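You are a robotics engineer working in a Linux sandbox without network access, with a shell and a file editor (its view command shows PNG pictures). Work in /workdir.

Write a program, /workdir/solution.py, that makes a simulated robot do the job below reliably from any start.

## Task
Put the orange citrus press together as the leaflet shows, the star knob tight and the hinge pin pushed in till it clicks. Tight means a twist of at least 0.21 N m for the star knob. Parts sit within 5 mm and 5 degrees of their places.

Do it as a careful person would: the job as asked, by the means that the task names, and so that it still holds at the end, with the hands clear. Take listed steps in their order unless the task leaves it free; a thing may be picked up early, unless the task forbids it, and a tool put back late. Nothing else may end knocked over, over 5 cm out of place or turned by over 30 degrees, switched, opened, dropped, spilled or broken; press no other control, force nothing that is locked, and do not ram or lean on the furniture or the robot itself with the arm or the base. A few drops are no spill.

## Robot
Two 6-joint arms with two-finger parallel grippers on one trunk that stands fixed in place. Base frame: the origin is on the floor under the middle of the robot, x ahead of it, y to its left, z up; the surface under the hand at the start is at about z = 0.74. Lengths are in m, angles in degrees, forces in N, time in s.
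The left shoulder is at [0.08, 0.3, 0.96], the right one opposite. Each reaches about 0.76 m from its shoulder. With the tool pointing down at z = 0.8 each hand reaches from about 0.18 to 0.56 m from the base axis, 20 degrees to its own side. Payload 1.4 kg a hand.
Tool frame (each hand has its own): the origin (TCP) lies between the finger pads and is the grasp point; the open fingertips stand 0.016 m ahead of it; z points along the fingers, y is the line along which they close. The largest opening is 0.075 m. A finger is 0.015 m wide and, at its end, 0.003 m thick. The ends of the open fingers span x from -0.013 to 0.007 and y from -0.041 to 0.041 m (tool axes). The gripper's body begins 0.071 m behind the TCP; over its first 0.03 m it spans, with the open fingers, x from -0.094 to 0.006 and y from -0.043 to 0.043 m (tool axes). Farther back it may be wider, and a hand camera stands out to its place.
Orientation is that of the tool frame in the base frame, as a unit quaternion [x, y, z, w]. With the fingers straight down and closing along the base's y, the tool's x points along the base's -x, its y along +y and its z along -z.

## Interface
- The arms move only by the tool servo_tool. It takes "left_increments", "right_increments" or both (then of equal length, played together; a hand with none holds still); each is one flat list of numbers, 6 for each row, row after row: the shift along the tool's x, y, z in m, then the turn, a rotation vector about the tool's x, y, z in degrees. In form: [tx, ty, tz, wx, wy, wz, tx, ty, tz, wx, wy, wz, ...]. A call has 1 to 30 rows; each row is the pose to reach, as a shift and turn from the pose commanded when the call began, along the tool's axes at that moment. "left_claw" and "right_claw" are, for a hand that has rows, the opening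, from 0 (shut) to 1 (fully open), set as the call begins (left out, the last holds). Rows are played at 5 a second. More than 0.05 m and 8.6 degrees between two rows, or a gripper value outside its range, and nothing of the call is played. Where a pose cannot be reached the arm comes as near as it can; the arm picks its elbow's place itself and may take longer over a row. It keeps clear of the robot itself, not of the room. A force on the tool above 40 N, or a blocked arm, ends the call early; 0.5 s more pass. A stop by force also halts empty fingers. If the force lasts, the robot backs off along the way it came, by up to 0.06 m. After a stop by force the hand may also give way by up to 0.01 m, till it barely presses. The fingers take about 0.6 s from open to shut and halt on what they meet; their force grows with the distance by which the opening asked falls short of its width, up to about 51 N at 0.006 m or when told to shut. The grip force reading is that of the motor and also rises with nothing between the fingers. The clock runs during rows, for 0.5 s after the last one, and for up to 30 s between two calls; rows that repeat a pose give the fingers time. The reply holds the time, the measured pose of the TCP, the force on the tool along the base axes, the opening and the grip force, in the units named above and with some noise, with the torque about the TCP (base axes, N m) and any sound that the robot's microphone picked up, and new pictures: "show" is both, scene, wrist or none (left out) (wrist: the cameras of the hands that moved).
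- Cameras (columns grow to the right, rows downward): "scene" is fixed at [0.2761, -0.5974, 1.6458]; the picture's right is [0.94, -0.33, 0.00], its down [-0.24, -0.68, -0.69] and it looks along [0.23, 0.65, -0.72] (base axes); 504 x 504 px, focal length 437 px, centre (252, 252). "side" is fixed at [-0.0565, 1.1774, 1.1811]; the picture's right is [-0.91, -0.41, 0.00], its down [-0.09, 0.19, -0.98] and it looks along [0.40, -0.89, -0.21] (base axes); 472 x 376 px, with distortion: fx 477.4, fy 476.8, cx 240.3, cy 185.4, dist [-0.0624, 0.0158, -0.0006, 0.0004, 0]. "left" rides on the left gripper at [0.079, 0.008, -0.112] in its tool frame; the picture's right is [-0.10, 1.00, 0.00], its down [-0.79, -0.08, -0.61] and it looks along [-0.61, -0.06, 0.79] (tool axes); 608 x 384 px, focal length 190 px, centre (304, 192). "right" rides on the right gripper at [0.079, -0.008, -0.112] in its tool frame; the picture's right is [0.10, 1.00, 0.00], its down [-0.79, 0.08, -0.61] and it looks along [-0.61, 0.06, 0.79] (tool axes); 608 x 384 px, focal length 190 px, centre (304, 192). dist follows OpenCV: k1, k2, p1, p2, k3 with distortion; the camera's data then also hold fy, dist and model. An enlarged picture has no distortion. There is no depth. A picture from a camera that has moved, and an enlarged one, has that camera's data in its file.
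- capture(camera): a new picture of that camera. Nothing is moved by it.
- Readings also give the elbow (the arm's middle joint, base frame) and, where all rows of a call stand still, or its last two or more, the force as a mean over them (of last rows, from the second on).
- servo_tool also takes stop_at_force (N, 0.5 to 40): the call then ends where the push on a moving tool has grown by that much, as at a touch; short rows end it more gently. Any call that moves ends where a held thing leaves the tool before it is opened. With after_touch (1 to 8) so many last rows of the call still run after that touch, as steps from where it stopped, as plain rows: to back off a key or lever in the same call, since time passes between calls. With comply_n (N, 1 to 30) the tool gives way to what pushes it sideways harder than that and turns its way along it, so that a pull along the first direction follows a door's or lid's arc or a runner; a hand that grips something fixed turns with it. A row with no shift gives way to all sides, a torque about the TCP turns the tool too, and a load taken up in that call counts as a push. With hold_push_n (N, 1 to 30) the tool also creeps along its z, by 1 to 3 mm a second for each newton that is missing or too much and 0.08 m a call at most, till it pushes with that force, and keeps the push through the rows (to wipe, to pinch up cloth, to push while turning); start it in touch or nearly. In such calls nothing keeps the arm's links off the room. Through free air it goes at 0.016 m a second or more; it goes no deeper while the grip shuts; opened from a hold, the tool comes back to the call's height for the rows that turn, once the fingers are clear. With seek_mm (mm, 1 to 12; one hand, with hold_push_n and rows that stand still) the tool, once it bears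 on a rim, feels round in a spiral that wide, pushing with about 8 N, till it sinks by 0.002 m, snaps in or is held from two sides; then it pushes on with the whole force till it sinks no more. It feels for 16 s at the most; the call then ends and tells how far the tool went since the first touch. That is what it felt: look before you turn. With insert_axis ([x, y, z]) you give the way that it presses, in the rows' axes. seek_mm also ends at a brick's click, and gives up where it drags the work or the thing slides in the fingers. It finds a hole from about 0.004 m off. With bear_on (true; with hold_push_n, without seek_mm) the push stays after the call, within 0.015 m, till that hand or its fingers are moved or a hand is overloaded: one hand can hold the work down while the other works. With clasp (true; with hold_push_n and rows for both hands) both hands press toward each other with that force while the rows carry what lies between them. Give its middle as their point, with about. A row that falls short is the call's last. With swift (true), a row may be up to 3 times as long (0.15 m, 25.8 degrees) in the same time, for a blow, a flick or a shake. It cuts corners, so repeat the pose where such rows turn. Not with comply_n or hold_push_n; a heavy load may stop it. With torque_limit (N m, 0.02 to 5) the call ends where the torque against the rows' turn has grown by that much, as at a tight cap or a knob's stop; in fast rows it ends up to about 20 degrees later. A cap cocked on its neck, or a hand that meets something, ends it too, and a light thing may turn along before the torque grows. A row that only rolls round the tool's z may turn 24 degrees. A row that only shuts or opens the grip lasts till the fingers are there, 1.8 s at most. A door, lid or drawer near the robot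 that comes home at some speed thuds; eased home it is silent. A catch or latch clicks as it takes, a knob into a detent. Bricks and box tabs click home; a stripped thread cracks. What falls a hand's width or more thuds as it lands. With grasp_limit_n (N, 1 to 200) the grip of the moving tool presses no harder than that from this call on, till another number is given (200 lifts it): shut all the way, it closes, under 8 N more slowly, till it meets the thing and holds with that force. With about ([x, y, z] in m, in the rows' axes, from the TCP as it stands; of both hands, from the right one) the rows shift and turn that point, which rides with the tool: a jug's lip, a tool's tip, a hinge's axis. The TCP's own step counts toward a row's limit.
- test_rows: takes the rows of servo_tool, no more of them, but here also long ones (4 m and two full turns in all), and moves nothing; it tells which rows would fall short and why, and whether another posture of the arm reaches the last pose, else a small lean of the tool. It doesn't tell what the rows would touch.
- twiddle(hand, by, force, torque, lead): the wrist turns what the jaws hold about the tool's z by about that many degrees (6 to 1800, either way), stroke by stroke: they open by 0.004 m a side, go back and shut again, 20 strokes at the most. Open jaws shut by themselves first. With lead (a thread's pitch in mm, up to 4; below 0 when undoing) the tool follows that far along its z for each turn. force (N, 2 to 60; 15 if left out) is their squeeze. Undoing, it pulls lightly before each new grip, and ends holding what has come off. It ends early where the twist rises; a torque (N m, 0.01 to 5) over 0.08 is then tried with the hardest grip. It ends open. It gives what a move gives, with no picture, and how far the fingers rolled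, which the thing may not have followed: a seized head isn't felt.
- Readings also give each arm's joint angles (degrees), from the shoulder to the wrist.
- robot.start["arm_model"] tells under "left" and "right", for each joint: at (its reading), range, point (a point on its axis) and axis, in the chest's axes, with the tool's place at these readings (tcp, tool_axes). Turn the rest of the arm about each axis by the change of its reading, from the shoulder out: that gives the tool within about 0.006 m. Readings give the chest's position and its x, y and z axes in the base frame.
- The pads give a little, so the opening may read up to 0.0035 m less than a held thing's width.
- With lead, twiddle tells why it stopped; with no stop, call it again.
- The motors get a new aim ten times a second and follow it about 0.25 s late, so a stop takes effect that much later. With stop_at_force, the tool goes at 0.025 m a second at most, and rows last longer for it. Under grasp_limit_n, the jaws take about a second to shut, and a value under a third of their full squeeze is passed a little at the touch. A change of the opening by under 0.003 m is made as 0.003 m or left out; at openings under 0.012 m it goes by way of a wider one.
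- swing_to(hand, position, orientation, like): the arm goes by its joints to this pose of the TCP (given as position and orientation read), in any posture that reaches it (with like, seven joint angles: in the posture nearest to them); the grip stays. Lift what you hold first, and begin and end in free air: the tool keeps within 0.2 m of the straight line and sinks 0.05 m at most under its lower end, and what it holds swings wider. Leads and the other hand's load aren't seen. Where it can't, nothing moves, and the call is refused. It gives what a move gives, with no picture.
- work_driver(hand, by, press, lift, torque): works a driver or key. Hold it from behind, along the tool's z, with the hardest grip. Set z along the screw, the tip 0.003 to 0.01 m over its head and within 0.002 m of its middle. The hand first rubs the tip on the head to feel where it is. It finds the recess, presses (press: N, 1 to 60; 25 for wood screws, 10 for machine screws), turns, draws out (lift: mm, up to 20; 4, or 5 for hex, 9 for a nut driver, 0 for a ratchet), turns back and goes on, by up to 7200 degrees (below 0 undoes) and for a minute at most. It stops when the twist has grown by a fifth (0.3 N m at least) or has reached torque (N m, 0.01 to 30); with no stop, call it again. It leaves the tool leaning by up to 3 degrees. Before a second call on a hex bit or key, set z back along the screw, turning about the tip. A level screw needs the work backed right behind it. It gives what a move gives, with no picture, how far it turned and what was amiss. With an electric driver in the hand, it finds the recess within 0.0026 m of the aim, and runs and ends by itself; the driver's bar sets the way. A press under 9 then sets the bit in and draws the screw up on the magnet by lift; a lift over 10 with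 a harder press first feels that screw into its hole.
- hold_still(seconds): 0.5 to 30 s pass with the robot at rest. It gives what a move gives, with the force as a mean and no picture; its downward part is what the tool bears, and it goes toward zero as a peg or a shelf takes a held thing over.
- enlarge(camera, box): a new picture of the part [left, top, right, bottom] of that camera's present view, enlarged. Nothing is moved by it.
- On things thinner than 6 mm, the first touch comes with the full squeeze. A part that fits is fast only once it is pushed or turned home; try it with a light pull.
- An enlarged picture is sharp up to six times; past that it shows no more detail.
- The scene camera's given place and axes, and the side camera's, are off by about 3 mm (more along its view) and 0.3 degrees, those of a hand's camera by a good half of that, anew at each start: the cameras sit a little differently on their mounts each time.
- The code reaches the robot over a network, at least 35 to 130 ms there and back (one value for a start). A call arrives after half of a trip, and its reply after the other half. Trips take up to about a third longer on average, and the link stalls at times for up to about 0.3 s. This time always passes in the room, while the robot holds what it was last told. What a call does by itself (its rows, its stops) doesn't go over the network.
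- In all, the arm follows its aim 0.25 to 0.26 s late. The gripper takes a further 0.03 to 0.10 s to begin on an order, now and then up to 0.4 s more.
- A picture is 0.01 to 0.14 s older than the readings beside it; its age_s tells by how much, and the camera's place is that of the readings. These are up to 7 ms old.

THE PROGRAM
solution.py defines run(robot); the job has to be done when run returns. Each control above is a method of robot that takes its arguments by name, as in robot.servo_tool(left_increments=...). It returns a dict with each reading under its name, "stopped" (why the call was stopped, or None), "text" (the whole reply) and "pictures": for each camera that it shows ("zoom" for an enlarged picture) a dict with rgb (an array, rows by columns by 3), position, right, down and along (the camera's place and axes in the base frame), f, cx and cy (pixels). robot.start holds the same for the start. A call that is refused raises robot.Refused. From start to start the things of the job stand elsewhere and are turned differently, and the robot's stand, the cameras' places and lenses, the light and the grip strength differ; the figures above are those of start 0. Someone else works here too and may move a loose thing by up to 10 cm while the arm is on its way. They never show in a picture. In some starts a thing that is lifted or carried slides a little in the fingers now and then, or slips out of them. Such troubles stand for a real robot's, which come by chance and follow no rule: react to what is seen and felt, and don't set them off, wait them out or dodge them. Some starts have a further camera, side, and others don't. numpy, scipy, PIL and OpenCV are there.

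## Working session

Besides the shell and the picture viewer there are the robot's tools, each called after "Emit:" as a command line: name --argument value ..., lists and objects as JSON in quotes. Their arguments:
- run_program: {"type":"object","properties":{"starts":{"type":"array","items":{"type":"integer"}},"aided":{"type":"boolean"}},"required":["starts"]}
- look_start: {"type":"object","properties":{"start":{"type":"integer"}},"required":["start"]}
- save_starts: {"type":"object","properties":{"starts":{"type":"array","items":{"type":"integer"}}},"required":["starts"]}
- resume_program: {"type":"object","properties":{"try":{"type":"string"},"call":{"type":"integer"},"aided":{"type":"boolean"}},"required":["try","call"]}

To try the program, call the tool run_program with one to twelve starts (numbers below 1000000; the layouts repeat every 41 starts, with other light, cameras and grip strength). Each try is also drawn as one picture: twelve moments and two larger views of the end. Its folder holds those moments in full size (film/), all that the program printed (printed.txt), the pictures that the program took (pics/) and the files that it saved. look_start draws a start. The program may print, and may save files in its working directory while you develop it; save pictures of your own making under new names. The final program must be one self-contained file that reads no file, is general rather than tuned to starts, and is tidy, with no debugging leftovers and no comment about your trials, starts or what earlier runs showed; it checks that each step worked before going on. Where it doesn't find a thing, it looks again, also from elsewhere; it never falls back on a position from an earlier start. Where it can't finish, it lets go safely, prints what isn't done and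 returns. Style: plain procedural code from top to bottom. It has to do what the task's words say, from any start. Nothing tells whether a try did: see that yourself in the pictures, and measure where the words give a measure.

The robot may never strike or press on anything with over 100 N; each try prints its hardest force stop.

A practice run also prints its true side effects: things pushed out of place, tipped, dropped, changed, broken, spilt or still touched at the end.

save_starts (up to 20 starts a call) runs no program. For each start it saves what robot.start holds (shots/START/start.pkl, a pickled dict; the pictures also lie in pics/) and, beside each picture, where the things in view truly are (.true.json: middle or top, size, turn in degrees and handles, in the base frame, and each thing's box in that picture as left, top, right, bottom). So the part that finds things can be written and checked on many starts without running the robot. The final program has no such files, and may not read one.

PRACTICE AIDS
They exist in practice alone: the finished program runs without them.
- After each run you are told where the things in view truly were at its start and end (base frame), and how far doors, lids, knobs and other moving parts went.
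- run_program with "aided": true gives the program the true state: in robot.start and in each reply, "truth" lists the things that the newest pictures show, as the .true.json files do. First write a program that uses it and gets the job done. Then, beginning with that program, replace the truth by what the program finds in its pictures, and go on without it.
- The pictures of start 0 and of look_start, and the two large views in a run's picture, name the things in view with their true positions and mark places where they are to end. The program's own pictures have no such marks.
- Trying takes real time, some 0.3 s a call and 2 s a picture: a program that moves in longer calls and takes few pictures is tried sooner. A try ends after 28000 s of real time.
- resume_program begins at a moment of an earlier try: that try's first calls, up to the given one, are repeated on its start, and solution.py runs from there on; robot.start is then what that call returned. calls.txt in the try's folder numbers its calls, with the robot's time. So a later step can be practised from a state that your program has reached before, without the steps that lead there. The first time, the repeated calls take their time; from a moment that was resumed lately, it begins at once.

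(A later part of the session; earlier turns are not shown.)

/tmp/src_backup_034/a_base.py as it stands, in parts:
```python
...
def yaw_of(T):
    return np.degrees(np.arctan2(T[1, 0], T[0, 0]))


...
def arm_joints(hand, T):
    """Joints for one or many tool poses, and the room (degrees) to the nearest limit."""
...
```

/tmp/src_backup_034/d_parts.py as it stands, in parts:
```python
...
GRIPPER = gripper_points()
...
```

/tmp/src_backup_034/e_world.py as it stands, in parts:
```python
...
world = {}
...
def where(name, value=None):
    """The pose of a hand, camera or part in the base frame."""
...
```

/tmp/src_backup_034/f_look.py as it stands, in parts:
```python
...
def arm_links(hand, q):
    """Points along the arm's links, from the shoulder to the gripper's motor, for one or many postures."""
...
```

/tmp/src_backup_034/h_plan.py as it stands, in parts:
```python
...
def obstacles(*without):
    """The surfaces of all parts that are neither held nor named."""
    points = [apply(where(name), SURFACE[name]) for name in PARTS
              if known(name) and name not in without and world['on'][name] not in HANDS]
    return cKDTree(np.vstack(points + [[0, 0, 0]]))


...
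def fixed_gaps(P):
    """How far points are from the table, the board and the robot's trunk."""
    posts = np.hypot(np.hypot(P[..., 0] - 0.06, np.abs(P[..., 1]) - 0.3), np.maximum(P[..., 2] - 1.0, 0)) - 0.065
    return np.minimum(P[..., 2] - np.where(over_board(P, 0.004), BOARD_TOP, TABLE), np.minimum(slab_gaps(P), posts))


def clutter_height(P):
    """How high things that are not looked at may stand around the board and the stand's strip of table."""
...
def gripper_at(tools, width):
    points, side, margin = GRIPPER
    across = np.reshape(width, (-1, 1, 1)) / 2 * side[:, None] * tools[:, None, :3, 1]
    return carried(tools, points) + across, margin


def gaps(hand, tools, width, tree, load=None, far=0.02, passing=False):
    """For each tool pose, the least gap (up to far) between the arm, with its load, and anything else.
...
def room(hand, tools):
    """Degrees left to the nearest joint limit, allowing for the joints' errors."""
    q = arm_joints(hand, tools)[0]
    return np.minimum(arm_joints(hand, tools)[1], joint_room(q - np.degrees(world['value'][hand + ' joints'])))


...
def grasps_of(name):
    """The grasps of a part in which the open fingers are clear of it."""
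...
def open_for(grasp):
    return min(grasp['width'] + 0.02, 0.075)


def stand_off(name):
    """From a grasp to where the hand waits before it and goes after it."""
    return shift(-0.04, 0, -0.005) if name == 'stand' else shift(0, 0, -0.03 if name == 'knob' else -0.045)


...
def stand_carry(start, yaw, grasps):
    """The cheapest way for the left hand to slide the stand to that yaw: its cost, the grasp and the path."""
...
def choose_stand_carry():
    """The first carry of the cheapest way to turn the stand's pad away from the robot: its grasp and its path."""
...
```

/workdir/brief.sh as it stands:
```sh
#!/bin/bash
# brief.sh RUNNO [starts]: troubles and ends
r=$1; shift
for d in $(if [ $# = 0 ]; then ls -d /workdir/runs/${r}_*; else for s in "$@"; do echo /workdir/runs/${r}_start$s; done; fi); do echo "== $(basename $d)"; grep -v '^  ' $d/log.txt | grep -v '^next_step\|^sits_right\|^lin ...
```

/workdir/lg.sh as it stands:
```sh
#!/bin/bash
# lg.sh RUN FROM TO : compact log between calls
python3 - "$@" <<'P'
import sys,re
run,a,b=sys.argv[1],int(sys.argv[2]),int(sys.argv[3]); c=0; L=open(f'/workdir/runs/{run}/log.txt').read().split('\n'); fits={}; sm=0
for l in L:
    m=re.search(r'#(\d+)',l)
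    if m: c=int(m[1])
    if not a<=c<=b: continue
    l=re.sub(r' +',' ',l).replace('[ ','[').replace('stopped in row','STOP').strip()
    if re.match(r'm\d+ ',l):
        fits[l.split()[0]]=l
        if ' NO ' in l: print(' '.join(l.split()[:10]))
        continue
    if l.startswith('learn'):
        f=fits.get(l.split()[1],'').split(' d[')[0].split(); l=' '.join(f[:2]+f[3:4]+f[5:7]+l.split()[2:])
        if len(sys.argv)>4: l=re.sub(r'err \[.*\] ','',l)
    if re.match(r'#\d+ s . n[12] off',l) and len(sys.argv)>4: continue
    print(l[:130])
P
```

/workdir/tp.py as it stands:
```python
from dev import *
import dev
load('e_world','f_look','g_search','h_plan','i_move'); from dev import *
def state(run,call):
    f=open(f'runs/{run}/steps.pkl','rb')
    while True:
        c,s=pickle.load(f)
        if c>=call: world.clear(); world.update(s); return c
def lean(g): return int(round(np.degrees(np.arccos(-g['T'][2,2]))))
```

Emit:
run_program --starts '[411,412,417,418,420,421,426,432,435,436,437,439]'

```text
start 411: the program ran to its end; ended at 778 s after 520 calls; force stops 0; side effects: none; picture: runs/036_start411/film.png
truly, at the start (base frame, m): citrus press stand middle [0.426, 0.183, 0.85], turned -7.0 degrees; ring arm middle [0.445, -0.019, 0.767], turned -90.0 degrees; juice funnel middle [0.602, -0.222, 0.774], turned 7.0 degrees; reamer cone middle [0.354, -0.225, 0.769], turned 3.0 degrees; fork head middle [0.35, 0.043, 0.767], turned -90.0 degrees; press lever middle [0.59, 0.053, 0.786], turned -83.0 degrees; star knob middle [0.348, -0.13, 0.76], turned -90.0 degrees; hinge pin middle [0.345, -0.045, 0.759], turned -90.0 degrees; parts board middle [0.46, -0.09, 0.744], turned -90.0 degrees; vent cap middle [0.47, -0.325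, 0.75], turned -90.0 degrees; dried pineapple packet middle [0.35, 0.355, 0.753], turned -82.0 degrees; candied ginger tin middle [0.46, 0.358, 0.753], turned -105.0 degrees; filler cap middle [0.33, 0.44, 0.749], turned -90.0 degrees; drying tray middle [0.372, -0.49, 0.756], turned -90.0 degrees; chard marker middle [0.415, 0.475, 0.775], turned -90.0 degrees; berry bar middle [0.565, 0.35, 0.75], turned -96.0 degrees
truly, at the end (base frame, m): citrus press stand middle [0.364, 0.183, 0.85], turned 0.0 degrees; ring arm middle [0.365, 0.183, 0.87], turned 0.0 degrees; juice funnel middle [0.391, 0.182, 0.857], turned 68.0 degrees; reamer cone middle [0.393, 0.182, 0.887], turned -15.0 degrees; fork head middle [0.319, 0.183, 0.93], turned 0.0 degrees; press lever middle [0.426, 0.184, 0.906], turned 0.0 degrees; star knob middle [0.306, 0.183, 0.959], turned 108.0 degrees; hinge pin middle [0.336, 0.175, 0.933], turned 0.0 degrees; level float middle [0.325, 0.515, 0.781], turned -90.0 degrees; filler cap middle [0.33, 0.44, 0.749], turned -90.0 degrees

start 412: the program ran to its end; ended at 769 s after 528 calls; force stops 0; side effects: none; picture: runs/036_start412/film.png
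truly, at the start (base frame, m): citrus press stand middle [0.394, 0.273, 0.85], turned -177.0 degrees; ring arm middle [0.434, 0.048, 0.767], turned 89.0 degrees; juice funnel middle [0.588, -0.132, 0.769], turned 29.0 degrees; reamer cone middle [0.348, -0.137, 0.769], turned -135.0 degrees; fork head middle [0.309, 0.12, 0.767], turned -91.0 degrees; press lever middle [0.579, 0.193, 0.773], turned 90.0 degrees; star knob middle [0.243, -0.139, 0.751], turned 177.0 degrees; hinge pin middle [0.302, 0.033, 0.759], turned -91.0 degrees; parts board middle [0.417, -0.015, 0.744], turned -91.0 degrees; vent cap middle [0.42, -0.275, 0.75], turned -90.0 degrees; dried pineapple packet middle [0.3, 0.405, 0.753], turned -82.0 degrees; candied ginger tin middle [0.41, 0.408, 0.753], turned -105.0 degrees; filler cap middle [0.28, 0.49, 0.749], turned -90.0 degrees; berry bar middle [0.515, 0.4, 0.75], turned -96.0 degrees; chard marker middle [0.365, 0.525, 0.775], turned -90.0 degrees
truly, at the end (base frame, m): citrus press stand middle [0.346, 0.282, 0.85], turned -1.0 degrees; ring arm middle [0.347, 0.282, 0.87], turned -1.0 degrees; juice funnel middle [0.372, 0.281, 0.857], turned 55.0 degrees; reamer cone middle [0.373, 0.282, 0.887], turned -78.0 degrees; fork head middle [0.301, 0.283, 0.93], turned -1.0 degrees; press lever middle [0.408, 0.279, 0.906], turned -3.0 degrees; star knob middle [0.288, 0.284, 0.959], turned -118.0 degrees; hinge pin middle [0.318, 0.275, 0.933], turned -1.0 degrees; filler cap middle [0.28, 0.49, 0.749], turned -90.0 degrees; level float middle [0.275, 0.565, 0.781], turned -90.0 degrees; dried pineapple packet middle [0.3, 0.405, 0.753], turned -82.0 degrees; drying tray middle [0.322, -0.44, 0.756], turned -90.0 degrees

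start 417: the program ran to its end; ended at 681 s after 488 calls; force stops 0; side effects: none; picture: runs/036_start417/film.png
truly, at the start (base frame, m): citrus press stand middle [0.386, 0.214, 0.85], turned -147.0 degrees; ring arm middle [0.357, -0.018, 0.767], turned -93.0 degrees; juice funnel middle [0.454, -0.298, 0.769], turned -26.0 degrees; reamer cone middle [0.311, -0.23, 0.769], turned 91.0 degrees; fork head middle [0.264, 0.047, 0.767], turned -93.0 degrees; press lever middle [0.471, -0.039, 0.786], turned -93.0 degrees; star knob middle [0.305, -0.134, 0.76], turned 169.0 degrees; hinge pin middle [0.256, -0.04, 0.759], turned -93.0 degrees; parts board middle [0.368, -0.09, 0.744], turned -93.0 degrees; vent cap middle [0.37, -0.325, 0.75], turned -90.0 degrees; dried pineapple packet middle [0.25, 0.355, 0.753], turned -82.0 degrees; candied ginger tin middle [0.36, 0.358, 0.753], turned -105.0 degrees; berry bar middle [0.465, 0.35, 0.75], turned -96.0 degrees; filler cap middle [0.23, 0.44, 0.749], turned -90.0 degrees; lamp post middle [0.481, 0.448, 0.835], turned -90.0 degrees; chard marker middle [0.315, 0.475, 0.775], turned -90.0 degrees
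truly, at the end (base frame, m): citrus press stand middle [0.329, 0.205, 0.85], turned 0.0 degrees; ring arm middle [0.329, 0.205, 0.87], turned 0.0 degrees; juice funnel middle [0.355, 0.205, 0.857], turned 114.0 degrees; reamer cone middle [0.355, 0.205, 0.887], turned 75.0 degrees; fork head middle [0.283, 0.205, 0.93], turned 0.0 degrees; press lever middle [0.39, 0.203, 0.906], turned -1.0 degrees; star knob middle [0.271, 0.205, 0.959], turned 37.0 degrees; hinge pin middle [0.301, 0.197, 0.933], turned 0.0 degrees; level float middle [0.225, 0.515, 0.781], turned -90.0 degrees; filler cap middle [0.23, 0.44, 0.749], turned -90.0 degrees; drying tray middle [0.272, -0.49, 0.756], turned -90.0 degrees; dried pineapple packet middle [0.25, 0.355, 0.753], turned -82.0 degrees; chard marker middle [0.315, 0.475, 0.775], turned -90.0 degrees

start 418: the program ran to its end; ended at 719 s after 512 calls; force stops 0; side effects: none; picture: runs/036_start418/film.png
truly, at the start (base frame, m): citrus press stand middle [0.451, 0.283, 0.85], turned -1.0 degrees; ring arm middle [0.44, 0.05, 0.767], turned -104.0 degrees; juice funnel middle [0.497, -0.16, 0.774], turned -104.0 degrees; reamer cone middle [0.388, -0.103, 0.769], turned -104.0 degrees; fork head middle [0.362, 0.132, 0.767], turned -104.0 degrees; press lever middle [0.548, 0.008, 0.786], turned -104.0 degrees; star knob middle [0.316, -0.003, 0.76], turned 69.0 degrees; hinge pin middle [0.337, 0.048, 0.759], turned -104.0 degrees; drying tray middle [0.322, -0.44, 0.756], turned -90.0 degrees; vent cap middle [0.42, -0.275, 0.75], turned -90.0 degrees; dried pineapple packet middle [0.3, 0.405, 0.753], turned -82.0 degrees; drying tray middle [0.517, -0.44, 0.756], turned -90.0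 degrees; candied ginger tin middle [0.41, 0.408, 0.753], turned -105.0 degrees; berry bar middle [0.515, 0.4, 0.75], turned -96.0 degrees; filler cap middle [0.28, 0.49, 0.749], turned -90.0 degrees; dryer lid middle [0.318, -0.71, 0.758], turned -90.0 degrees
truly, at the end (base frame, m): citrus press stand middle [0.371, 0.299, 0.85], turned 0.0 degrees; ring arm middle [0.371, 0.299, 0.87], turned 0.0 degrees; juice funnel middle [0.398, 0.299, 0.857], turned -12.0 degrees; reamer cone middle [0.4, 0.299, 0.887], turned -89.0 degrees; fork head middle [0.325, 0.299, 0.93], turned 0.0 degrees; press lever middle [0.432, 0.299, 0.906], turned 0.0 degrees; star knob middle [0.313, 0.299, 0.959], turned 127.0 degrees; hinge pin middle [0.343, 0.291, 0.933], turned -1.0 degrees; filler cap middle [0.28, 0.49, 0.749], turned -90.0 degrees; level float middle [0.275, 0.565, 0.781], turned -90.0 degrees; dried pineapple packet middle [0.3, 0.405, 0.753], turned -82.0 degrees

start 420: the program ran to its end; ended at 764 s after 570 calls; force stops 0; side effects: none; picture: runs/036_start420/film.png
truly, at the start (base frame, m): citrus press stand middle [0.472, 0.248, 0.85], turned -175.0 degrees; ring arm middle [0.43, -0.015, 0.767], turned -85.0 degrees; juice funnel middle [0.598, -0.204, 0.774], turned -66.0 degrees; reamer cone middle [0.409, -0.183, 0.769], turned -71.0 degrees; fork head middle [0.329, 0.038, 0.767], turned -85.0 degrees; press lever middle [0.545, -0.02, 0.786], turned -85.0 degrees; star knob middle [0.31, -0.174, 0.76], turned -104.0 degrees; hinge pin middle [0.332, -0.05, 0.759], turned -85.0 degrees; drying tray middle [0.372, -0.49, 0.756], turned -90.0 degrees; dried pineapple packet middle [0.35, 0.355, 0.753], turned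 -82.0 degrees; vent cap middle [0.47, -0.325, 0.75], turned -90.0 degrees; candied ginger tin middle [0.46, 0.358, 0.753], turned -105.0 degrees; filler cap middle [0.33, 0.44, 0.749], turned -90.0 degrees; parts board middle [0.451, -0.084, 0.744], turned -85.0 degrees; drying tray middle [0.567, -0.49, 0.756], turned -90.0 degrees; dryer lid middle [0.368, -0.76, 0.758], turned -90.0 degrees
truly, at the end (base frame, m): citrus press stand middle [0.352, 0.201, 0.85], turned -1.0 degrees; ring arm middle [0.353, 0.201, 0.87], turned -1.0 degrees; juice funnel middle [0.38, 0.2, 0.857], turned -1.0 degrees; reamer cone middle [0.382, 0.2, 0.887], turned -107.0 degrees; fork head middle [0.307, 0.201, 0.93], turned -1.0 degrees; press lever middle [0.414, 0.2, 0.906], turned -1.0 degrees; star knob middle [0.294, 0.202, 0.959], turned 38.0 degrees; hinge pin middle [0.324, 0.194, 0.933], turned -1.0 degrees

start 421: the program ran to its end; ended at 760 s after 498 calls; force stops 0; side effects: none; picture: runs/036_start421/film.png
truly, at the start (base frame, m): citrus press stand middle [0.515, 0.265, 0.85], turned -94.0 degrees; ring arm middle [0.486, 0.035, 0.767], turned -86.0 degrees; juice funnel middle [0.659, -0.224, 0.769], turned -103.0 degrees; reamer cone middle [0.486, -0.159, 0.769], turned -13.0 degrees; fork head middle [0.387, 0.09, 0.767], turned -86.0 degrees; press lever middle [0.64, 0.048, 0.786], turned 58.0 degrees; star knob middle [0.377, -0.167, 0.76], turned 85.0 degrees; hinge pin middle [0.387, 0.002, 0.759], turned -86.0 degrees; drying tray middle [0.422, -0.44, 0.756], turned -90.0 degrees; dried pineapple packet middle [0.4, 0.405, 0.753], turned -82.0 degrees; parts board middle [0.505, -0.035, 0.744], turned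 -86.0 degrees; vent cap middle [0.52, -0.275, 0.75], turned -90.0 degrees; dryer lid middle [0.418, -0.71, 0.758], turned -90.0 degrees; candied ginger tin middle [0.51, 0.408, 0.753], turned -105.0 degrees; filler cap middle [0.38, 0.49, 0.749], turned -90.0 degrees; drying tray middle [0.617, -0.44, 0.756], turned -90.0 degrees
truly, at the end (base frame, m): citrus press stand middle [0.401, 0.262, 0.85], turned 0.0 degrees; ring arm middle [0.401, 0.261, 0.87], turned 0.0 degrees; juice funnel middle [0.427, 0.26, 0.857], turned -25.0 degrees; reamer cone middle [0.428, 0.261, 0.887], turned 89.0 degrees; fork head middle [0.355, 0.262, 0.93], turned 0.0 degrees; press lever middle [0.462, 0.263, 0.906], turned 1.0 degrees; star knob middle [0.343, 0.262, 0.959], turned 174.0 degrees; hinge pin middle [0.373, 0.254, 0.933], turned 0.0 degrees

start 426: the program ran to its end; ended at 818 s after 599 calls; force stops 0; side effects: none; picture: runs/036_start426/film.png
truly, at the start (base frame, m): citrus press stand middle [0.478, 0.214, 0.85], turned -161.0 degrees; ring arm middle [0.502, 0.025, 0.767], turned 91.0 degrees; juice funnel middle [0.618, -0.272, 0.769], turned -160.0 degrees; reamer cone middle [0.399, -0.225, 0.769], turned 121.0 degrees; fork head middle [0.354, 0.042, 0.767], turned -91.0 degrees; press lever middle [0.642, -0.022, 0.775], turned 77.0 degrees; star knob middle [0.321, -0.09, 0.76], turned 139.0 degrees; hinge pin middle [0.348, -0.046, 0.759], turned -91.0 degrees; parts board middle [0.462, -0.093, 0.744], turned -91.0 degrees; dried pineapple packet middle [0.35, 0.355, 0.753], turned -82.0 degrees; vent cap middle [0.47, -0.325, 0.75], turned -90.0 degrees; candied ginger tin middle [0.46, 0.358, 0.753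], turned -105.0 degrees; filler cap middle [0.33, 0.44, 0.749], turned -90.0 degrees; chard marker middle [0.415, 0.475, 0.775], turned -90.0 degrees; berry bar middle [0.565, 0.35, 0.75], turned -96.0 degrees; kale marker middle [0.465, 0.475, 0.775], turned -90.0 degrees
truly, at the end (base frame, m): citrus press stand middle [0.375, 0.204, 0.85], turned -1.0 degrees; ring arm middle [0.376, 0.204, 0.87], turned -1.0 degrees; juice funnel middle [0.403, 0.204, 0.857], turned -103.0 degrees; reamer cone middle [0.405, 0.204, 0.887], turned -135.0 degrees; fork head middle [0.33, 0.205, 0.93], turned -1.0 degrees; press lever middle [0.437, 0.202, 0.906], turned -2.0 degrees; star knob middle [0.317, 0.205, 0.959], turned -16.0 degrees; hinge pin middle [0.347, 0.197, 0.933], turned -1.0 degrees

start 432: the program ran to its end; ended at 1148 s after 856 calls; force stops 0; side effects: none; picture: runs/036_start432/film.png
truly, at the start (base frame, m): citrus press stand middle [0.484, 0.227, 0.85], turned 159.0 degrees; ring arm middle [0.441, 0.001, 0.767], turned -90.0 degrees; juice funnel middle [0.545, -0.19, 0.774], turned -90.0 degrees; reamer cone middle [0.419, -0.194, 0.769], turned 112.0 degrees; fork head middle [0.346, 0.063, 0.767], turned -90.0 degrees; press lever middle [0.556, -0.015, 0.786], turned -90.0 degrees; star knob middle [0.306, -0.186, 0.76], turned 98.0 degrees; hinge pin middle [0.341, -0.025, 0.759], turned -90.0 degrees; parts board middle [0.456, -0.07, 0.744], turned -90.0 degrees; dried pineapple packet middle [0.35, 0.355, 0.753], turned -82.0 degrees; candied ginger tin middle [0.46, 0.358, 0.753], turned -105.0 degrees; filler cap middle [0.33, 0.44, 0.749], turned -90.0 degrees; vent cap middle [0.47, -0.325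, 0.75], turned -90.0 degrees; berry bar middle [0.565, 0.35, 0.75], turned -96.0 degrees; chard marker middle [0.415, 0.475, 0.775], turned -90.0 degrees; kale marker middle [0.465, 0.475, 0.775], turned -90.0 degrees
truly, at the end (base frame, m): citrus press stand middle [0.368, 0.231, 0.85], turned 1.0 degrees; ring arm middle [0.369, 0.231, 0.87], turned 1.0 degrees; juice funnel middle [0.395, 0.232, 0.857], turned -44.0 degrees; reamer cone middle [0.396, 0.231, 0.887], turned -134.0 degrees; fork head middle [0.322, 0.23, 0.93], turned 1.0 degrees; press lever middle [0.43, 0.232, 0.906], turned 1.0 degrees; star knob middle [0.31, 0.23, 0.959], turned 109.0 degrees; hinge pin middle [0.34, 0.223, 0.933], turned 1.0 degrees; level float middle [0.325, 0.515, 0.781], turned -90.0 degrees

start 435: the program ran to its end; ended at 25 s after 22 calls; force stops 0; side effects: none; picture: runs/036_start435/film.png
truly, at the start (base frame, m): citrus press stand middle [0.529, 0.165, 0.85], turned -90.0 degrees; ring arm middle [0.443, -0.076, 0.767], turned -89.0 degrees; juice funnel middle [0.575, -0.286, 0.774], turned 116.0 degrees; reamer cone middle [0.379, -0.315, 0.769], turned 175.0 degrees; fork head middle [0.347, -0.016, 0.767], turned -89.0 degrees; press lever middle [0.597, -0.099, 0.786], turned 103.0 degrees; star knob middle [0.343, -0.17, 0.76], turned 135.0 degrees; hinge pin middle [0.343, -0.104, 0.759], turned -89.0 degrees; parts board middle [0.459, -0.147, 0.744], turned -89.0 degrees; dried pineapple packet middle [0.35, 0.305, 0.753], turned -82.0 degrees; vent cap middle [0.47, -0.375, 0.75], turned -90.0 degrees; candied ginger tin middle [0.46, 0.308, 0.753], turned -105.0 degrees; filler cap middle [0.33, 0.39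, 0.749], turned -90.0 degrees; chard marker middle [0.415, 0.425, 0.775], turned -90.0 degrees
truly, at the end (base frame, m): citrus press stand middle [0.529, 0.165, 0.85], turned -90.0 degrees; ring arm middle [0.443, -0.076, 0.767], turned -89.0 degrees; juice funnel middle [0.575, -0.286, 0.774], turned 116.0 degrees; reamer cone middle [0.379, -0.315, 0.769], turned 175.0 degrees; fork head middle [0.347, -0.016, 0.767], turned -89.0 degrees; press lever middle [0.597, -0.099, 0.786], turned 103.0 degrees; star knob middle [0.343, -0.17, 0.76], turned 135.0 degrees; hinge pin middle [0.343, -0.104, 0.759], turned -89.0 degrees; level float middle [0.325, 0.465, 0.781], turned -90.0 degrees
Not done: ring arm, funnel, reamer cone, fork head, star knob, lever, hinge pin. the stand lies otherwise than it seemed

start 436: the program ran to its end; ended at 792 s after 551 calls; force stops 0; side effects: none; picture: runs/036_start436/film.png
truly, at the start (base frame, m): citrus press stand middle [0.486, 0.272, 0.85], turned 13.0 degrees; ring arm middle [0.481, 0.018, 0.767], turned -88.0 degrees; juice funnel middle [0.593, -0.169, 0.774], turned -88.0 degrees; reamer cone middle [0.394, -0.197, 0.769], turned -61.0 degrees; fork head middle [0.383, 0.076, 0.767], turned -88.0 degrees; press lever middle [0.633, 0.02, 0.786], turned -118.0 degrees; star knob middle [0.39, -0.065, 0.76], turned 169.0 degrees; hinge pin middle [0.382, -0.012, 0.759], turned -88.0 degrees; drying tray middle [0.422, -0.44, 0.756], turned -90.0 degrees; dried pineapple packet middle [0.4, 0.405, 0.753], turned -82.0 degrees; candied ginger tin middle [0.51, 0.408, 0.753], turned -105.0 degrees; vent cap middle [0.52, -0.275, 0.75], turned -90.0 degrees; filler cap middle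 [0.38, 0.49, 0.749], turned -90.0 degrees; dryer lid middle [0.418, -0.71, 0.758], turned -90.0 degrees; parts board middle [0.498, -0.052, 0.744], turned -88.0 degrees; chard marker middle [0.465, 0.525, 0.775], turned -90.0 degrees
truly, at the end (base frame, m): citrus press stand middle [0.407, 0.266, 0.85], turned 0.0 degrees; ring arm middle [0.408, 0.266, 0.87], turned 0.0 degrees; juice funnel middle [0.434, 0.265, 0.857], turned -46.0 degrees; reamer cone middle [0.435, 0.265, 0.887], turned -15.0 degrees; fork head middle [0.361, 0.267, 0.93], turned 0.0 degrees; press lever middle [0.468, 0.266, 0.906], turned 0.0 degrees; star knob middle [0.349, 0.266, 0.959], turned -121.0 degrees; hinge pin middle [0.379, 0.259, 0.933], turned 0.0 degrees

start 437: the program ran to its end; ended at 921 s after 600 calls; force stops 0; side effects: none; picture: runs/036_start437/film.png
truly, at the start (base frame, m): citrus press stand middle [0.489, 0.205, 0.85], turned 172.0 degrees; ring arm middle [0.486, -0.024, 0.767], turned -95.0 degrees; juice funnel middle [0.607, -0.24, 0.774], turned 111.0 degrees; reamer cone middle [0.458, -0.183, 0.769], turned -95.0 degrees; fork head middle [0.396, 0.045, 0.767], turned -95.0 degrees; press lever middle [0.599, -0.049, 0.786], turned -95.0 degrees; star knob middle [0.383, -0.154, 0.76], turned -83.0 degrees; hinge pin middle [0.384, -0.042, 0.759], turned -95.0 degrees; dried pineapple packet middle [0.35, 0.355, 0.753], turned -82.0 degrees; candied ginger tin middle [0.46, 0.358, 0.753], turned -105.0 degrees; parts board middle [0.495, -0.096, 0.744], turned -95.0 degrees; filler cap middle [0.33, 0.44, 0.749], turned -90.0 degrees; chard marker middle [0.415, 0.475, 0.775], turned -90.0 degrees; berry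 bar middle [0.565, 0.35, 0.75], turned -96.0 degrees; vent cap middle [0.47, -0.325, 0.75], turned -90.0 degrees; kale marker middle [0.465, 0.475, 0.775], turned -90.0 degrees
truly, at the end (base frame, m): citrus press stand middle [0.419, 0.208, 0.85], turned 1.0 degrees; ring arm middle [0.42, 0.208, 0.87], turned 1.0 degrees; juice funnel middle [0.447, 0.209, 0.857], turned 165.0 degrees; reamer cone middle [0.448, 0.21, 0.887], turned -27.0 degrees; fork head middle [0.374, 0.207, 0.93], turned 1.0 degrees; press lever middle [0.481, 0.209, 0.906], turned 1.0 degrees; star knob middle [0.361, 0.206, 0.959], turned -16.0 degrees; hinge pin middle [0.392, 0.2, 0.933], turned 1.0 degrees; level float middle [0.325, 0.515, 0.781], turned -90.0 degrees; filler cap middle [0.33, 0.44, 0.749], turned -90.0 degrees

start 439: the program ran to its end; ended at 1036 s after 633 calls; force stops 0; side effects: none; picture: runs/036_start439/film.png
truly, at the start (base frame, m): citrus press stand middle [0.414, 0.209, 0.85], turned -107.0 degrees; ring arm middle [0.445, -0.019, 0.767], turned -90.0 degrees; juice funnel middle [0.55, -0.21, 0.774], turned -90.0 degrees; reamer cone middle [0.43, -0.18, 0.769], turned -90.0 degrees; fork head middle [0.35, 0.043, 0.767], turned -90.0 degrees; press lever middle [0.587, -0.003, 0.786], turned 105.0 degrees; star knob middle [0.333, -0.099, 0.76], turned -156.0 degrees; hinge pin middle [0.345, -0.045, 0.759], turned -90.0 degrees; drying tray middle [0.372, -0.49, 0.756], turned -90.0 degrees; dried pineapple packet middle [0.35, 0.355, 0.753], turned -82.0 degrees; vent cap middle [0.47, -0.325, 0.75], turned -90.0 degrees; candied ginger tin middle [0.46, 0.358, 0.753], turned -105.0 degrees; parts board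 middle [0.46, -0.09, 0.744], turned -90.0 degrees; drying tray middle [0.567, -0.49, 0.756], turned -90.0 degrees; filler cap middle [0.33, 0.44, 0.749], turned -90.0 degrees; dryer lid middle [0.368, -0.76, 0.758], turned -90.0 degrees
truly, at the end (base frame, m): citrus press stand middle [0.371, 0.204, 0.85], turned -2.0 degrees; ring arm middle [0.371, 0.204, 0.87], turned -2.0 degrees; juice funnel middle [0.398, 0.204, 0.857], turned 147.0 degrees; reamer cone middle [0.399, 0.205, 0.887], turned 28.0 degrees; fork head middle [0.325, 0.206, 0.93], turned -2.0 degrees; press lever middle [0.434, 0.202, 0.906], turned -2.0 degrees; star knob middle [0.313, 0.206, 0.959], turned -138.0 degrees; hinge pin middle [0.315, -0.024, 0.764], turned -83.0 degrees
Not done: hinge pin. the hinge pin is not where it was
```

```bash
cd /workdir; ./brief.sh 036 432 435 439 426 420; grep -c TROUBLE runs/036_*/log.txt | tr '\n' ' '; cat > /tmp/t435.py <<'EOF'
from tp import *
state('036_start435',22)
g,path=choose_stand_carry()
print(lean(g), where('stand')[:3,3], yaw_of(where('stand')), world['far'])
tool=where('stand')@g['T']; tools=np.array([tool,tool@stand_off('stand')])
print(gaps('left',tools,open_for(g),obstacles('stand')), room('left',tools), arm_joints('left',tools)[0])
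P,m=gripper_at(tools,0.04)
print('fixed',(fixed_gaps(P)-m).min(1),'clutter',(P[...,2]-clutter_height(P)-m).min(1))
links=arm_links('left',arm_joints('left',tools)[0])[:,4:]
print(links[0].round(3),(links[...,2]-clutter_height(links)).round(3))
k=(P[0,:,2]-clutter_height(P[0])-m).argmin(); print(P[0,k],GRIPPER[0][k], where('board')[:3,3])
for g in grasps_of('stand'):
    c,gg,p=stand_carry(where('stand'),0,[g])
    tool=where('stand')@g['T']; tools=np.array([tool,tool@stand_off('stand')])
    if room('left',tools).min()>0: print(lean(g), round(yaw_of(tool)), round(c,2), gaps('left',tools,open_for(g),obstacles('stand')).round(4), room('left',tools).round(1))
EOF
PYTHONPATH=. python3 /tmp/t435.py
```

```text
== 036_start432
(l stand 30)20 (l stand 0)62 (l ring 30)100 (r funnel 50)138 ~ ~ ~ ~ ~ !!funnel does not go in find_in_hand(r funnel)375 ~ (l cone 40)410 (l head 0)444 (r knob 0)477 v489 (l knob 0)498 s screw_down(left)525 tight601 (r lever 47)613 v624 (l lever 20)633 s s s s s !!lever does not go in find_in_hand(l lever)726 put_aside(l lever)727 v727 (l lever 20)736 s s (l pin 0)782 v793 (l pin 10)802 push_through(l pin)825 click_pin()834 straighten_lever()853 END calls 856 sim 1148s fast ['knob', 'lever', 'pin'] real 2908s cpu 127s fitted ['ring', 'funnel', 'cone', 'head', 'knob', 'lever', 'pin'] 

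== 036_start435
(l stand 20)22 !!stand lies otherwise than it seemed (l stand 20)22 !!stand lies otherwise than it seemed (l stand 20)22 !!stand lies otherwise than it seemed (l stand 20)22 !!stand lies otherwise than it seemed (l stand 20)22 !!stand lies otherwise than it seemed END calls 22 sim 12s fast [] real 74s cpu 17s fitted [] 

== 036_start439
(l stand 0)25 (l ring 30)64 (r funnel 45)100 !!stand lost find_in_hand(r funnel)118 !!stand lost find_in_hand(r funnel)131 put_aside(r funnel)137 v137 (r funnel 50)145 !!stand lost find_in_hand(r funnel)162 !!stand lost find_in_hand(r funnel)175 put_aside(r funnel)181 v181 (l funnel 55)190 !!funnel lost look_below(left)197 (l funnel 45)207 ~ (l cone 40)249 (l head 10)277 v287 (l head 30)296 (l knob 0)330 s screw_down(left)355 tight434 (r lever 30)445 !!lever lost look_below(right)451 (r lever 41)454 v467 (l lever 20)476 !!lever lost look_below(left)483 (l lever 20)494 s (l pin 0)526 !!hinge pin lost look_below(left)530 (r pin 10)553 !!hinge pin lost look_below(right)558 (l pin 0)562 !!hinge pin lost look_below(left)569 (l pin 10)592 !!hinge pin lost look_below(left)597 (r pin 0)622 !!hinge pin lost look_below(right)627 END calls 633 sim 1036s fast ['knob'] real 2356s cpu 194s fitted ['ring', 'funnel', 'cone', 'head', 'knob', 'lever'] 

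== 036_start426
(l stand 30)20 (l stand 20)57 (l stand 10)93 (r ring 30)148 v162 (l ring 30)171 (r funnel 55)217 ~ (l cone 40)261 (l head 10)291 v301 (l head 30)310 (l knob 0)346 s screw_down(left)376 tight457 (l lever 76)468 v479 (l lever 20)488 s (l pin 0)525 v535 (l pin 10)544 push_through(l pin)569 click_pin()578 straighten_lever()596 END calls 599 sim 818s fast ['knob', 'lever', 'pin'] real 2006s cpu 110s fitted ['ring', 'funnel', 'cone', 'head', 'knob', 'lever', 'pin'] 

== 036_start420
(l stand 30)18 (l stand 0)68 (l stand 0)101 (l ring 30)138 (r funnel 45)178 ~ (l cone 35)234 (l head 0)265 (r knob 0)300 v312 (l knob 0)320 s screw_down(left)349 tight430 (l lever 40)442 v454 (l lever 20)463 s s (l pin 10)510 push_through(l pin)531 click_pin()540 straighten_lever()558 END calls 570 sim 764s fast ['knob', 'lever', 'pin'] real 1972s cpu 101s fitted ['ring', 'funnel', 'cone', 'head', 'knob', 'lever', 'pin'] 

runs/036_start411/log.txt:2 runs/036_start412/log.txt:0 runs/036_start417/log.txt:0 runs/036_start418/log.txt:2 runs/036_start420/log.txt:0 runs/036_start421/log.txt:0 runs/036_start426/log.txt:0 runs/036_start432/log.txt:2 runs/036_start435/log.txt:5 runs/036_start436/log.txt:2 runs/036_start437/log.txt:0 runs/036_start439/log.txt:12 Traceback (most recent call last):
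  File "/tmp/t435.py", line 1, in <module>
    from tp import *
  File "/workdir/tp.py", line 1, in <module>
    from dev import *
  File "/workdir/dev.py", line 3, in <module>
    from mont import mont
  File "/workdir/mont.py", line 1, in <module>
    import sys,cv2,numpy as np,os
ModuleNotFoundError: No module named 'cv2'
```

View /workdir/runs/036_start439/film.png

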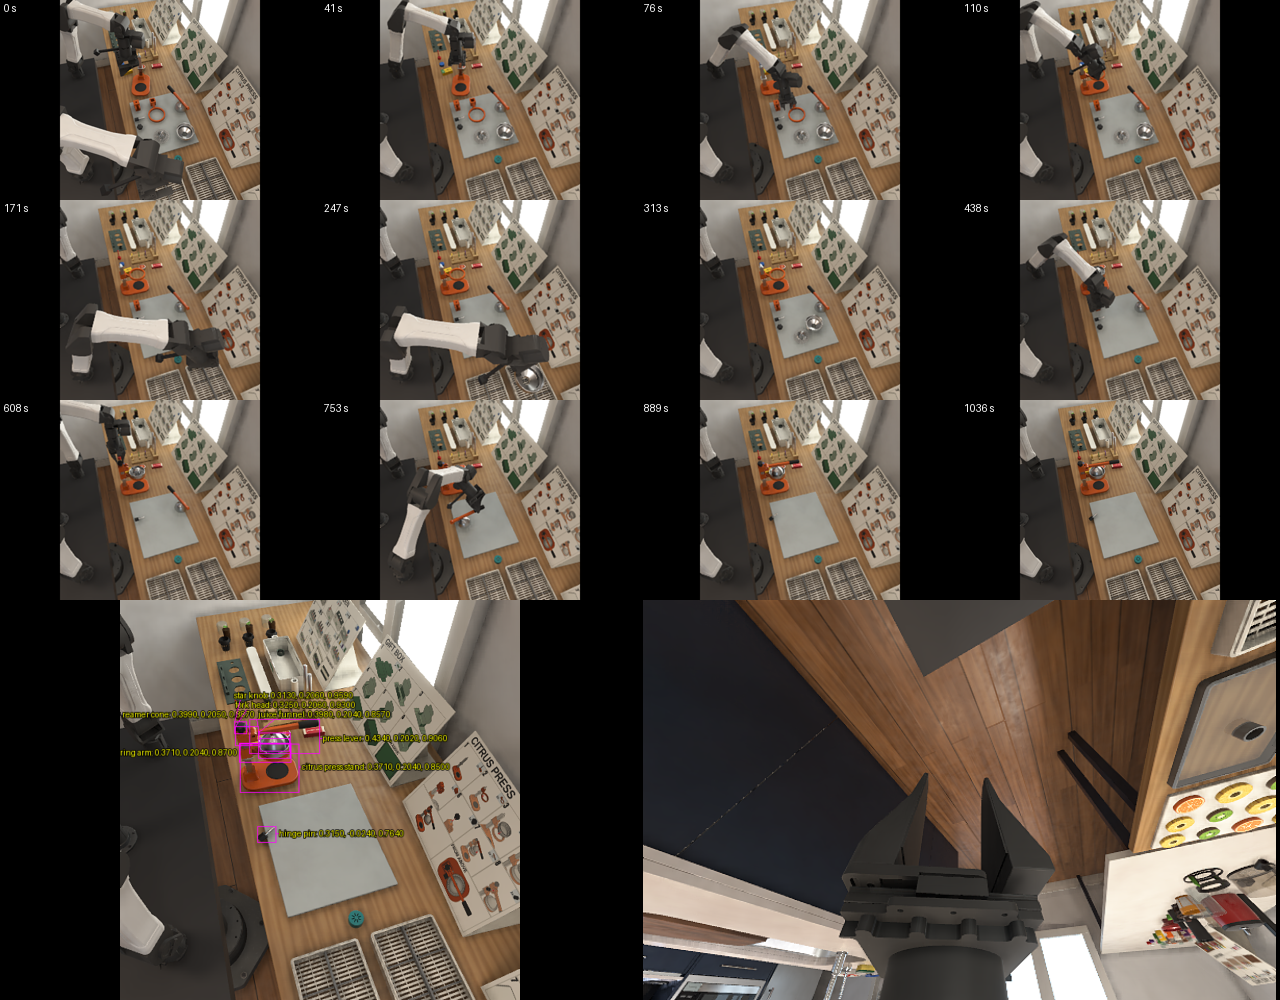

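```bash
cd /workdir; cp /tmp/t435.py t435.py; python3 t435.py; ./lg.sh 036_start439 108 118 | cut -c1-150 | head -30; ./lg.sh 036_start439 526 570 | grep -v "^#.* s \| NO " | cut -c1-150 | head -40
```

```text
20 [0.535 0.226 0.74 ] -90.25180758528725 0.6789260313725212
[ 0.004 -0.026] [7.582 6.305] [[  2.482  51.303  49.309  80.418  20.001 -87.09 ]
 [  7.173  53.282  47.754  81.695  19.847 -82.104]]
fixed [0.164 0.155] clutter [ 0.004 -0.027]
[[0.286 0.31  1.125]
 [0.328 0.312 1.127]
 [0.37  0.313 1.13 ]
 [0.412 0.315 1.132]
 [0.454 0.317 1.134]
 [0.495 0.319 1.137]
 [0.537 0.321 1.139]
 [0.537 0.321 1.102]
 [0.536 0.321 1.065]] [[0.345 0.347 0.35  0.352 0.354 0.357 0.359 0.322 0.285]
 [0.338 0.17  0.172 0.174 0.176 0.178 0.18  0.143 0.106]]
[0.526 0.336 0.957] [-0.095  0.01  -0.071] [ 0.465 -0.146  0.74 ]
30 90 inf [0.001 0.02 ] [5.5 0.1]
40 90 inf [-0.024  0.006] [5.6 0.8]
20 180 inf [0.02 0.02] [20.5  6.6]
30 180 inf [0.02 0.02] [29.5 20.9]
40 180 inf [0.02 0.02] [37.  30.3]
50 180 inf [0.02 0.02] [43.5 38.1]
30 -90 inf [-0.023 -0.05 ] [8.4 6.9]
20 -90 inf [ 0.004 -0.026] [7.6 6.3]
10 -90 inf [ 0.02  -0.002] [5.7 4.5]
0 -90 inf [0.02 0.02] [2.6 1.5]
#108 s r n1 off [0.2 0.4 -0.1] 0.2 F[-4 -1 1] tq-0.03 w25.3
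#109 s r n3 on w=0 200 off [1.8 1.1 1.2] 0.2 F[-3 0 1] tq0.03 w1.7
#110 s r n1 on off [0.4 1. 0.1] 0.2 F[-3 0 1] tq0.01 w1.7
#111 s r n5 off [-2.5 -0.6 -3.3] 0.6 F[0 -1 -3] tq0.04 w1.7
m126 #112 funnel sc0.45 ev29
bring(right funnel .) #112
#113 s r n18 off [1.1 -1.9 3.7] 0.6 F[-1 -2 0] tq-0.10 w1.7
m128 #114 funnel sc0.57 ev44
#115 s r n6 off [3.4 0. 3.5] 1.5 F[-2 -6 0] tq0.02 w1.7
line_up(right funnel . 0.04) #115
m130 #116 funnel sc0.38 ev24 off 49.4 5.2 1.4
m132 #116 r ring NO sc0.02 ev-20 su0 co0.46 len622
m133 #116 r stand NO sc0.10 ev-6 su2 co0.31 len369
m134 #116 r ring NO sc0.02 ev-20 su0 co0.46 len638
m135 #116 r stand NO sc0.11 ev-6 su2 co0.31 len359
TROUBLE the stand is not where it was
recover() #116
#117 s r n3 on off [0.3 -0.2 -1.8] 0.6 F[-2 -5 -2] tq-0.06 w1.7
#118 s r n5 off [-0.1 -0.7 -2.1] 0.5 F[0 -3 -3] tq-0.06 w1.7
find_in_hand(right funnel) #118
m450 #526 head sc0.67 ev9 off -0.4 0.3 0.4
m452 #526 lever~ sc0.57 ev41 off -0.3 2.9 1.8
next_step() #526
take(left pin lean0 w22) #526
TROUBLE the hinge pin is not where it was
recover() #528
look_below(left) #530
find(left . pin . 0.45) #531
next_step() #532
survey(pin) #532
find(scene . pin . 0.6) #537
find(scene . pin . 0.6) #543
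find(left . pin . 0.3) #551
m483 #552 pin sc0.54 ev15
next_step() #553
take(right pin lean10 w22) #553
TROUBLE the hinge pin is not where it was
recover() #556
look_below(right) #558
find(right . pin . 0.45) #560
m492 #561 pin sc0.54 ev5
next_step() #562
take(left pin lean0 w22) #562
TROUBLE the hinge pin is not where it was
recover() #567
look_below(left) #569
find(left . pin . 0.45) #570
```

```bash
cd /workdir; ./lg.sh 036_start439 526 633 | grep "^m\|^take\|TROUB" | grep -v "m4[5-9][0-9] #5[345][0-9] [sl] pin NO" | cut -c1-110 | head -50; grep -n "^  m\(132\|454\|484\|485\|493\|494\) " runs/036_start439/log.txt | cut -c1-150; python3 rep.py 036_start439 132 484 493 494
```

```text
m450 #526 head sc0.67 ev9 off -0.4 0.3 0.4
m452 #526 lever~ sc0.57 ev41 off -0.3 2.9 1.8
take(left pin lean0 w22) #526
m453 #528 l pin NO sc0.00 ev-5 su0 co0.42 len144
m454 #528 l pin~ NO sc0.07 ev-6 su4 co0.42 len143
m455 #528 l pin NO sc0.00 ev-5 su0 co0.42 len144
TROUBLE the hinge pin is not where it was
m463 #537 s pin~ NO sc0.22 ev-0 su2 co0.04 len101
m464 #537 s pin~ NO sc0.16 ev-1 su1 co0.03 len98
m465 #537 s pin~ NO sc0.15 ev-2 su1 co0.25 len112
m480 #551 l pin~ NO sc0.19 ev-1 su2 co0.29 len99
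m481 #551 l pin~ NO sc0.06 ev-4 su1 co0.40 len139
m482 #551 l pin~ NO sc0.06 ev-6 su2 co0.38 len182
m483 #552 pin sc0.54 ev15
take(right pin lean10 w22) #553
m486 #556 r pin NO sc0.02 ev-6 su2 co0.48 len133
m487 #556 r pin~ NO sc0.02 ev-5 su1 co0.49 len129
m488 #556 r pin NO sc0.02 ev-6 su2 co0.48 len133
TROUBLE the hinge pin is not where it was
m489 #559 r pin~ NO sc0.00 ev-1 su0 co0.00 len10
m490 #559 r pin~ NO sc0.30 ev1 su2 co0.00 len53
m491 #559 r pin~ NO sc0.21 ev-6 su7 co0.00 len74
m493 #561 r pin NO sc0.37 ev3 su5 co0.91 len162
m494 #561 r pin NO sc0.13 ev-2 su1 co0.91 len163
m495 #561 r pin NO sc0.22 ev-1 su3 co1.00 len116
m496 #561 r pin NO sc0.17 ev-1 su2 co0.87 len158
m497 #562 r pin NO sc0.00 ev-0 su0 co0.00 len0
m498 #562 r pin NO sc0.00 ev-0 su0 co0.00 len0
m492 #561 pin sc0.54 ev5
take(left pin lean0 w22) #562
m499 #567 l pin NO sc0.00 ev-6 su0 co0.57 len168
m500 #567 l pin~ NO sc0.00 ev-6 su1 co0.42 len170
m501 #567 l pin NO sc0.00 ev-6 su0 co0.57 len168
TROUBLE the hinge pin is not where it was
m503 #572 l pin NO sc0.24 ev0 su2 co0.78 len110
m504 #571 l pin NO sc0.19 ev1 su1 co0.89 len149
m505 #571 l pin NO sc0.13 ev-3 su2 co0.79 len147
m506 #572 l pin NO sc0.42 ev-2 su8 co0.68 len99
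m507 #571 l pin NO sc0.15 ev-1 su1 co1.00 len90
m508 #571 l pin NO sc0.34 ev3 su1 co1.00 len72
m509 #577 s pin~ NO sc0.18 ev0 su0 co0.06 len92
m510 #577 s pin~ NO sc0.14 ev-1 su1 co0.05 len100
m511 #577 s pin~ NO sc0.14 ev-2 su2 co0.23 len115
m513 #579 s pin NO sc0.23 ev-2 su5 co0.72 len153
m514 #579 s pin NO sc0.13 ev-1 su1 co0.52 len151
m515 #580 s pin NO sc0.17 ev0 su1 co0.90 len125
m516 #581 s pin NO sc0.13 ev-1 su1 co0.97 len152
m517 #579 s pin NO sc0.22 ev2 su1 co0.72 len164
m518 #582 s pin NO sc0.35 ev-1 su9 co0.70 len172
m520 #583 s pin NO sc0.14 ev-1 su1 co0.86 len127
287:  m132 #116 r ring NO sc0.02 ev-20 su0 co0.46 len622 d[ 0.7  0.3 -1.4][ 0.  -0.5  0.3] 0.2s
1160:  m454 #528 l pin~ NO sc0.07 ev-6 su4 co0.42 len143 d[ 0.1 10.8 -0. ][ 0.2 -0.3  4.6] 0.1s
1204:  m484 #552 l pin NO sc0.14 ev-3 su3 co0.87 len177 d[-10.4  -1.7  -1.1][ 0.6  1.  -2.4] 0.1s
1205:  m485 #552 l pin NO sc0.15 ev-3 su3 co0.75 len150 d[-4.1  0.4 -2.8][-7.7  9.2  0.4] 0.1s
1225:  m493 #561 r pin NO sc0.37 ev3 su5 co0.91 len162 d[-0.7  0.4 -0.4][18.2 -8.   0.7] 0.1s
1226:  m494 #561 r pin NO sc0.13 ev-2 su1 co0.91 len163 d[ 1.1 -1.9 -1. ][-7.2 -3.  -2.6] 0.1s
036_start439 132 ring sc0.02 ev-21 su1 co0.46 len652 [ 2.3 -4.3 -3.2] [-0.7 -0.3  0.4]
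036_start439 484 pin sc0.12 ev-3 su2 co0.82 len177 [-8.3 -0.6  2.4] [-2.6  3.1 -3.6]
036_start439 493 pin sc0.37 ev3 su6 co0.91 len163 [-0.7  0.5 -0.6] [18.9 -7.7  0.9]
036_start439 494 pin sc0.15 ev-2 su2 co0.91 len161 [ 1.  -2.4 -1.7] [-10.8  -3.4  -2.5]
```

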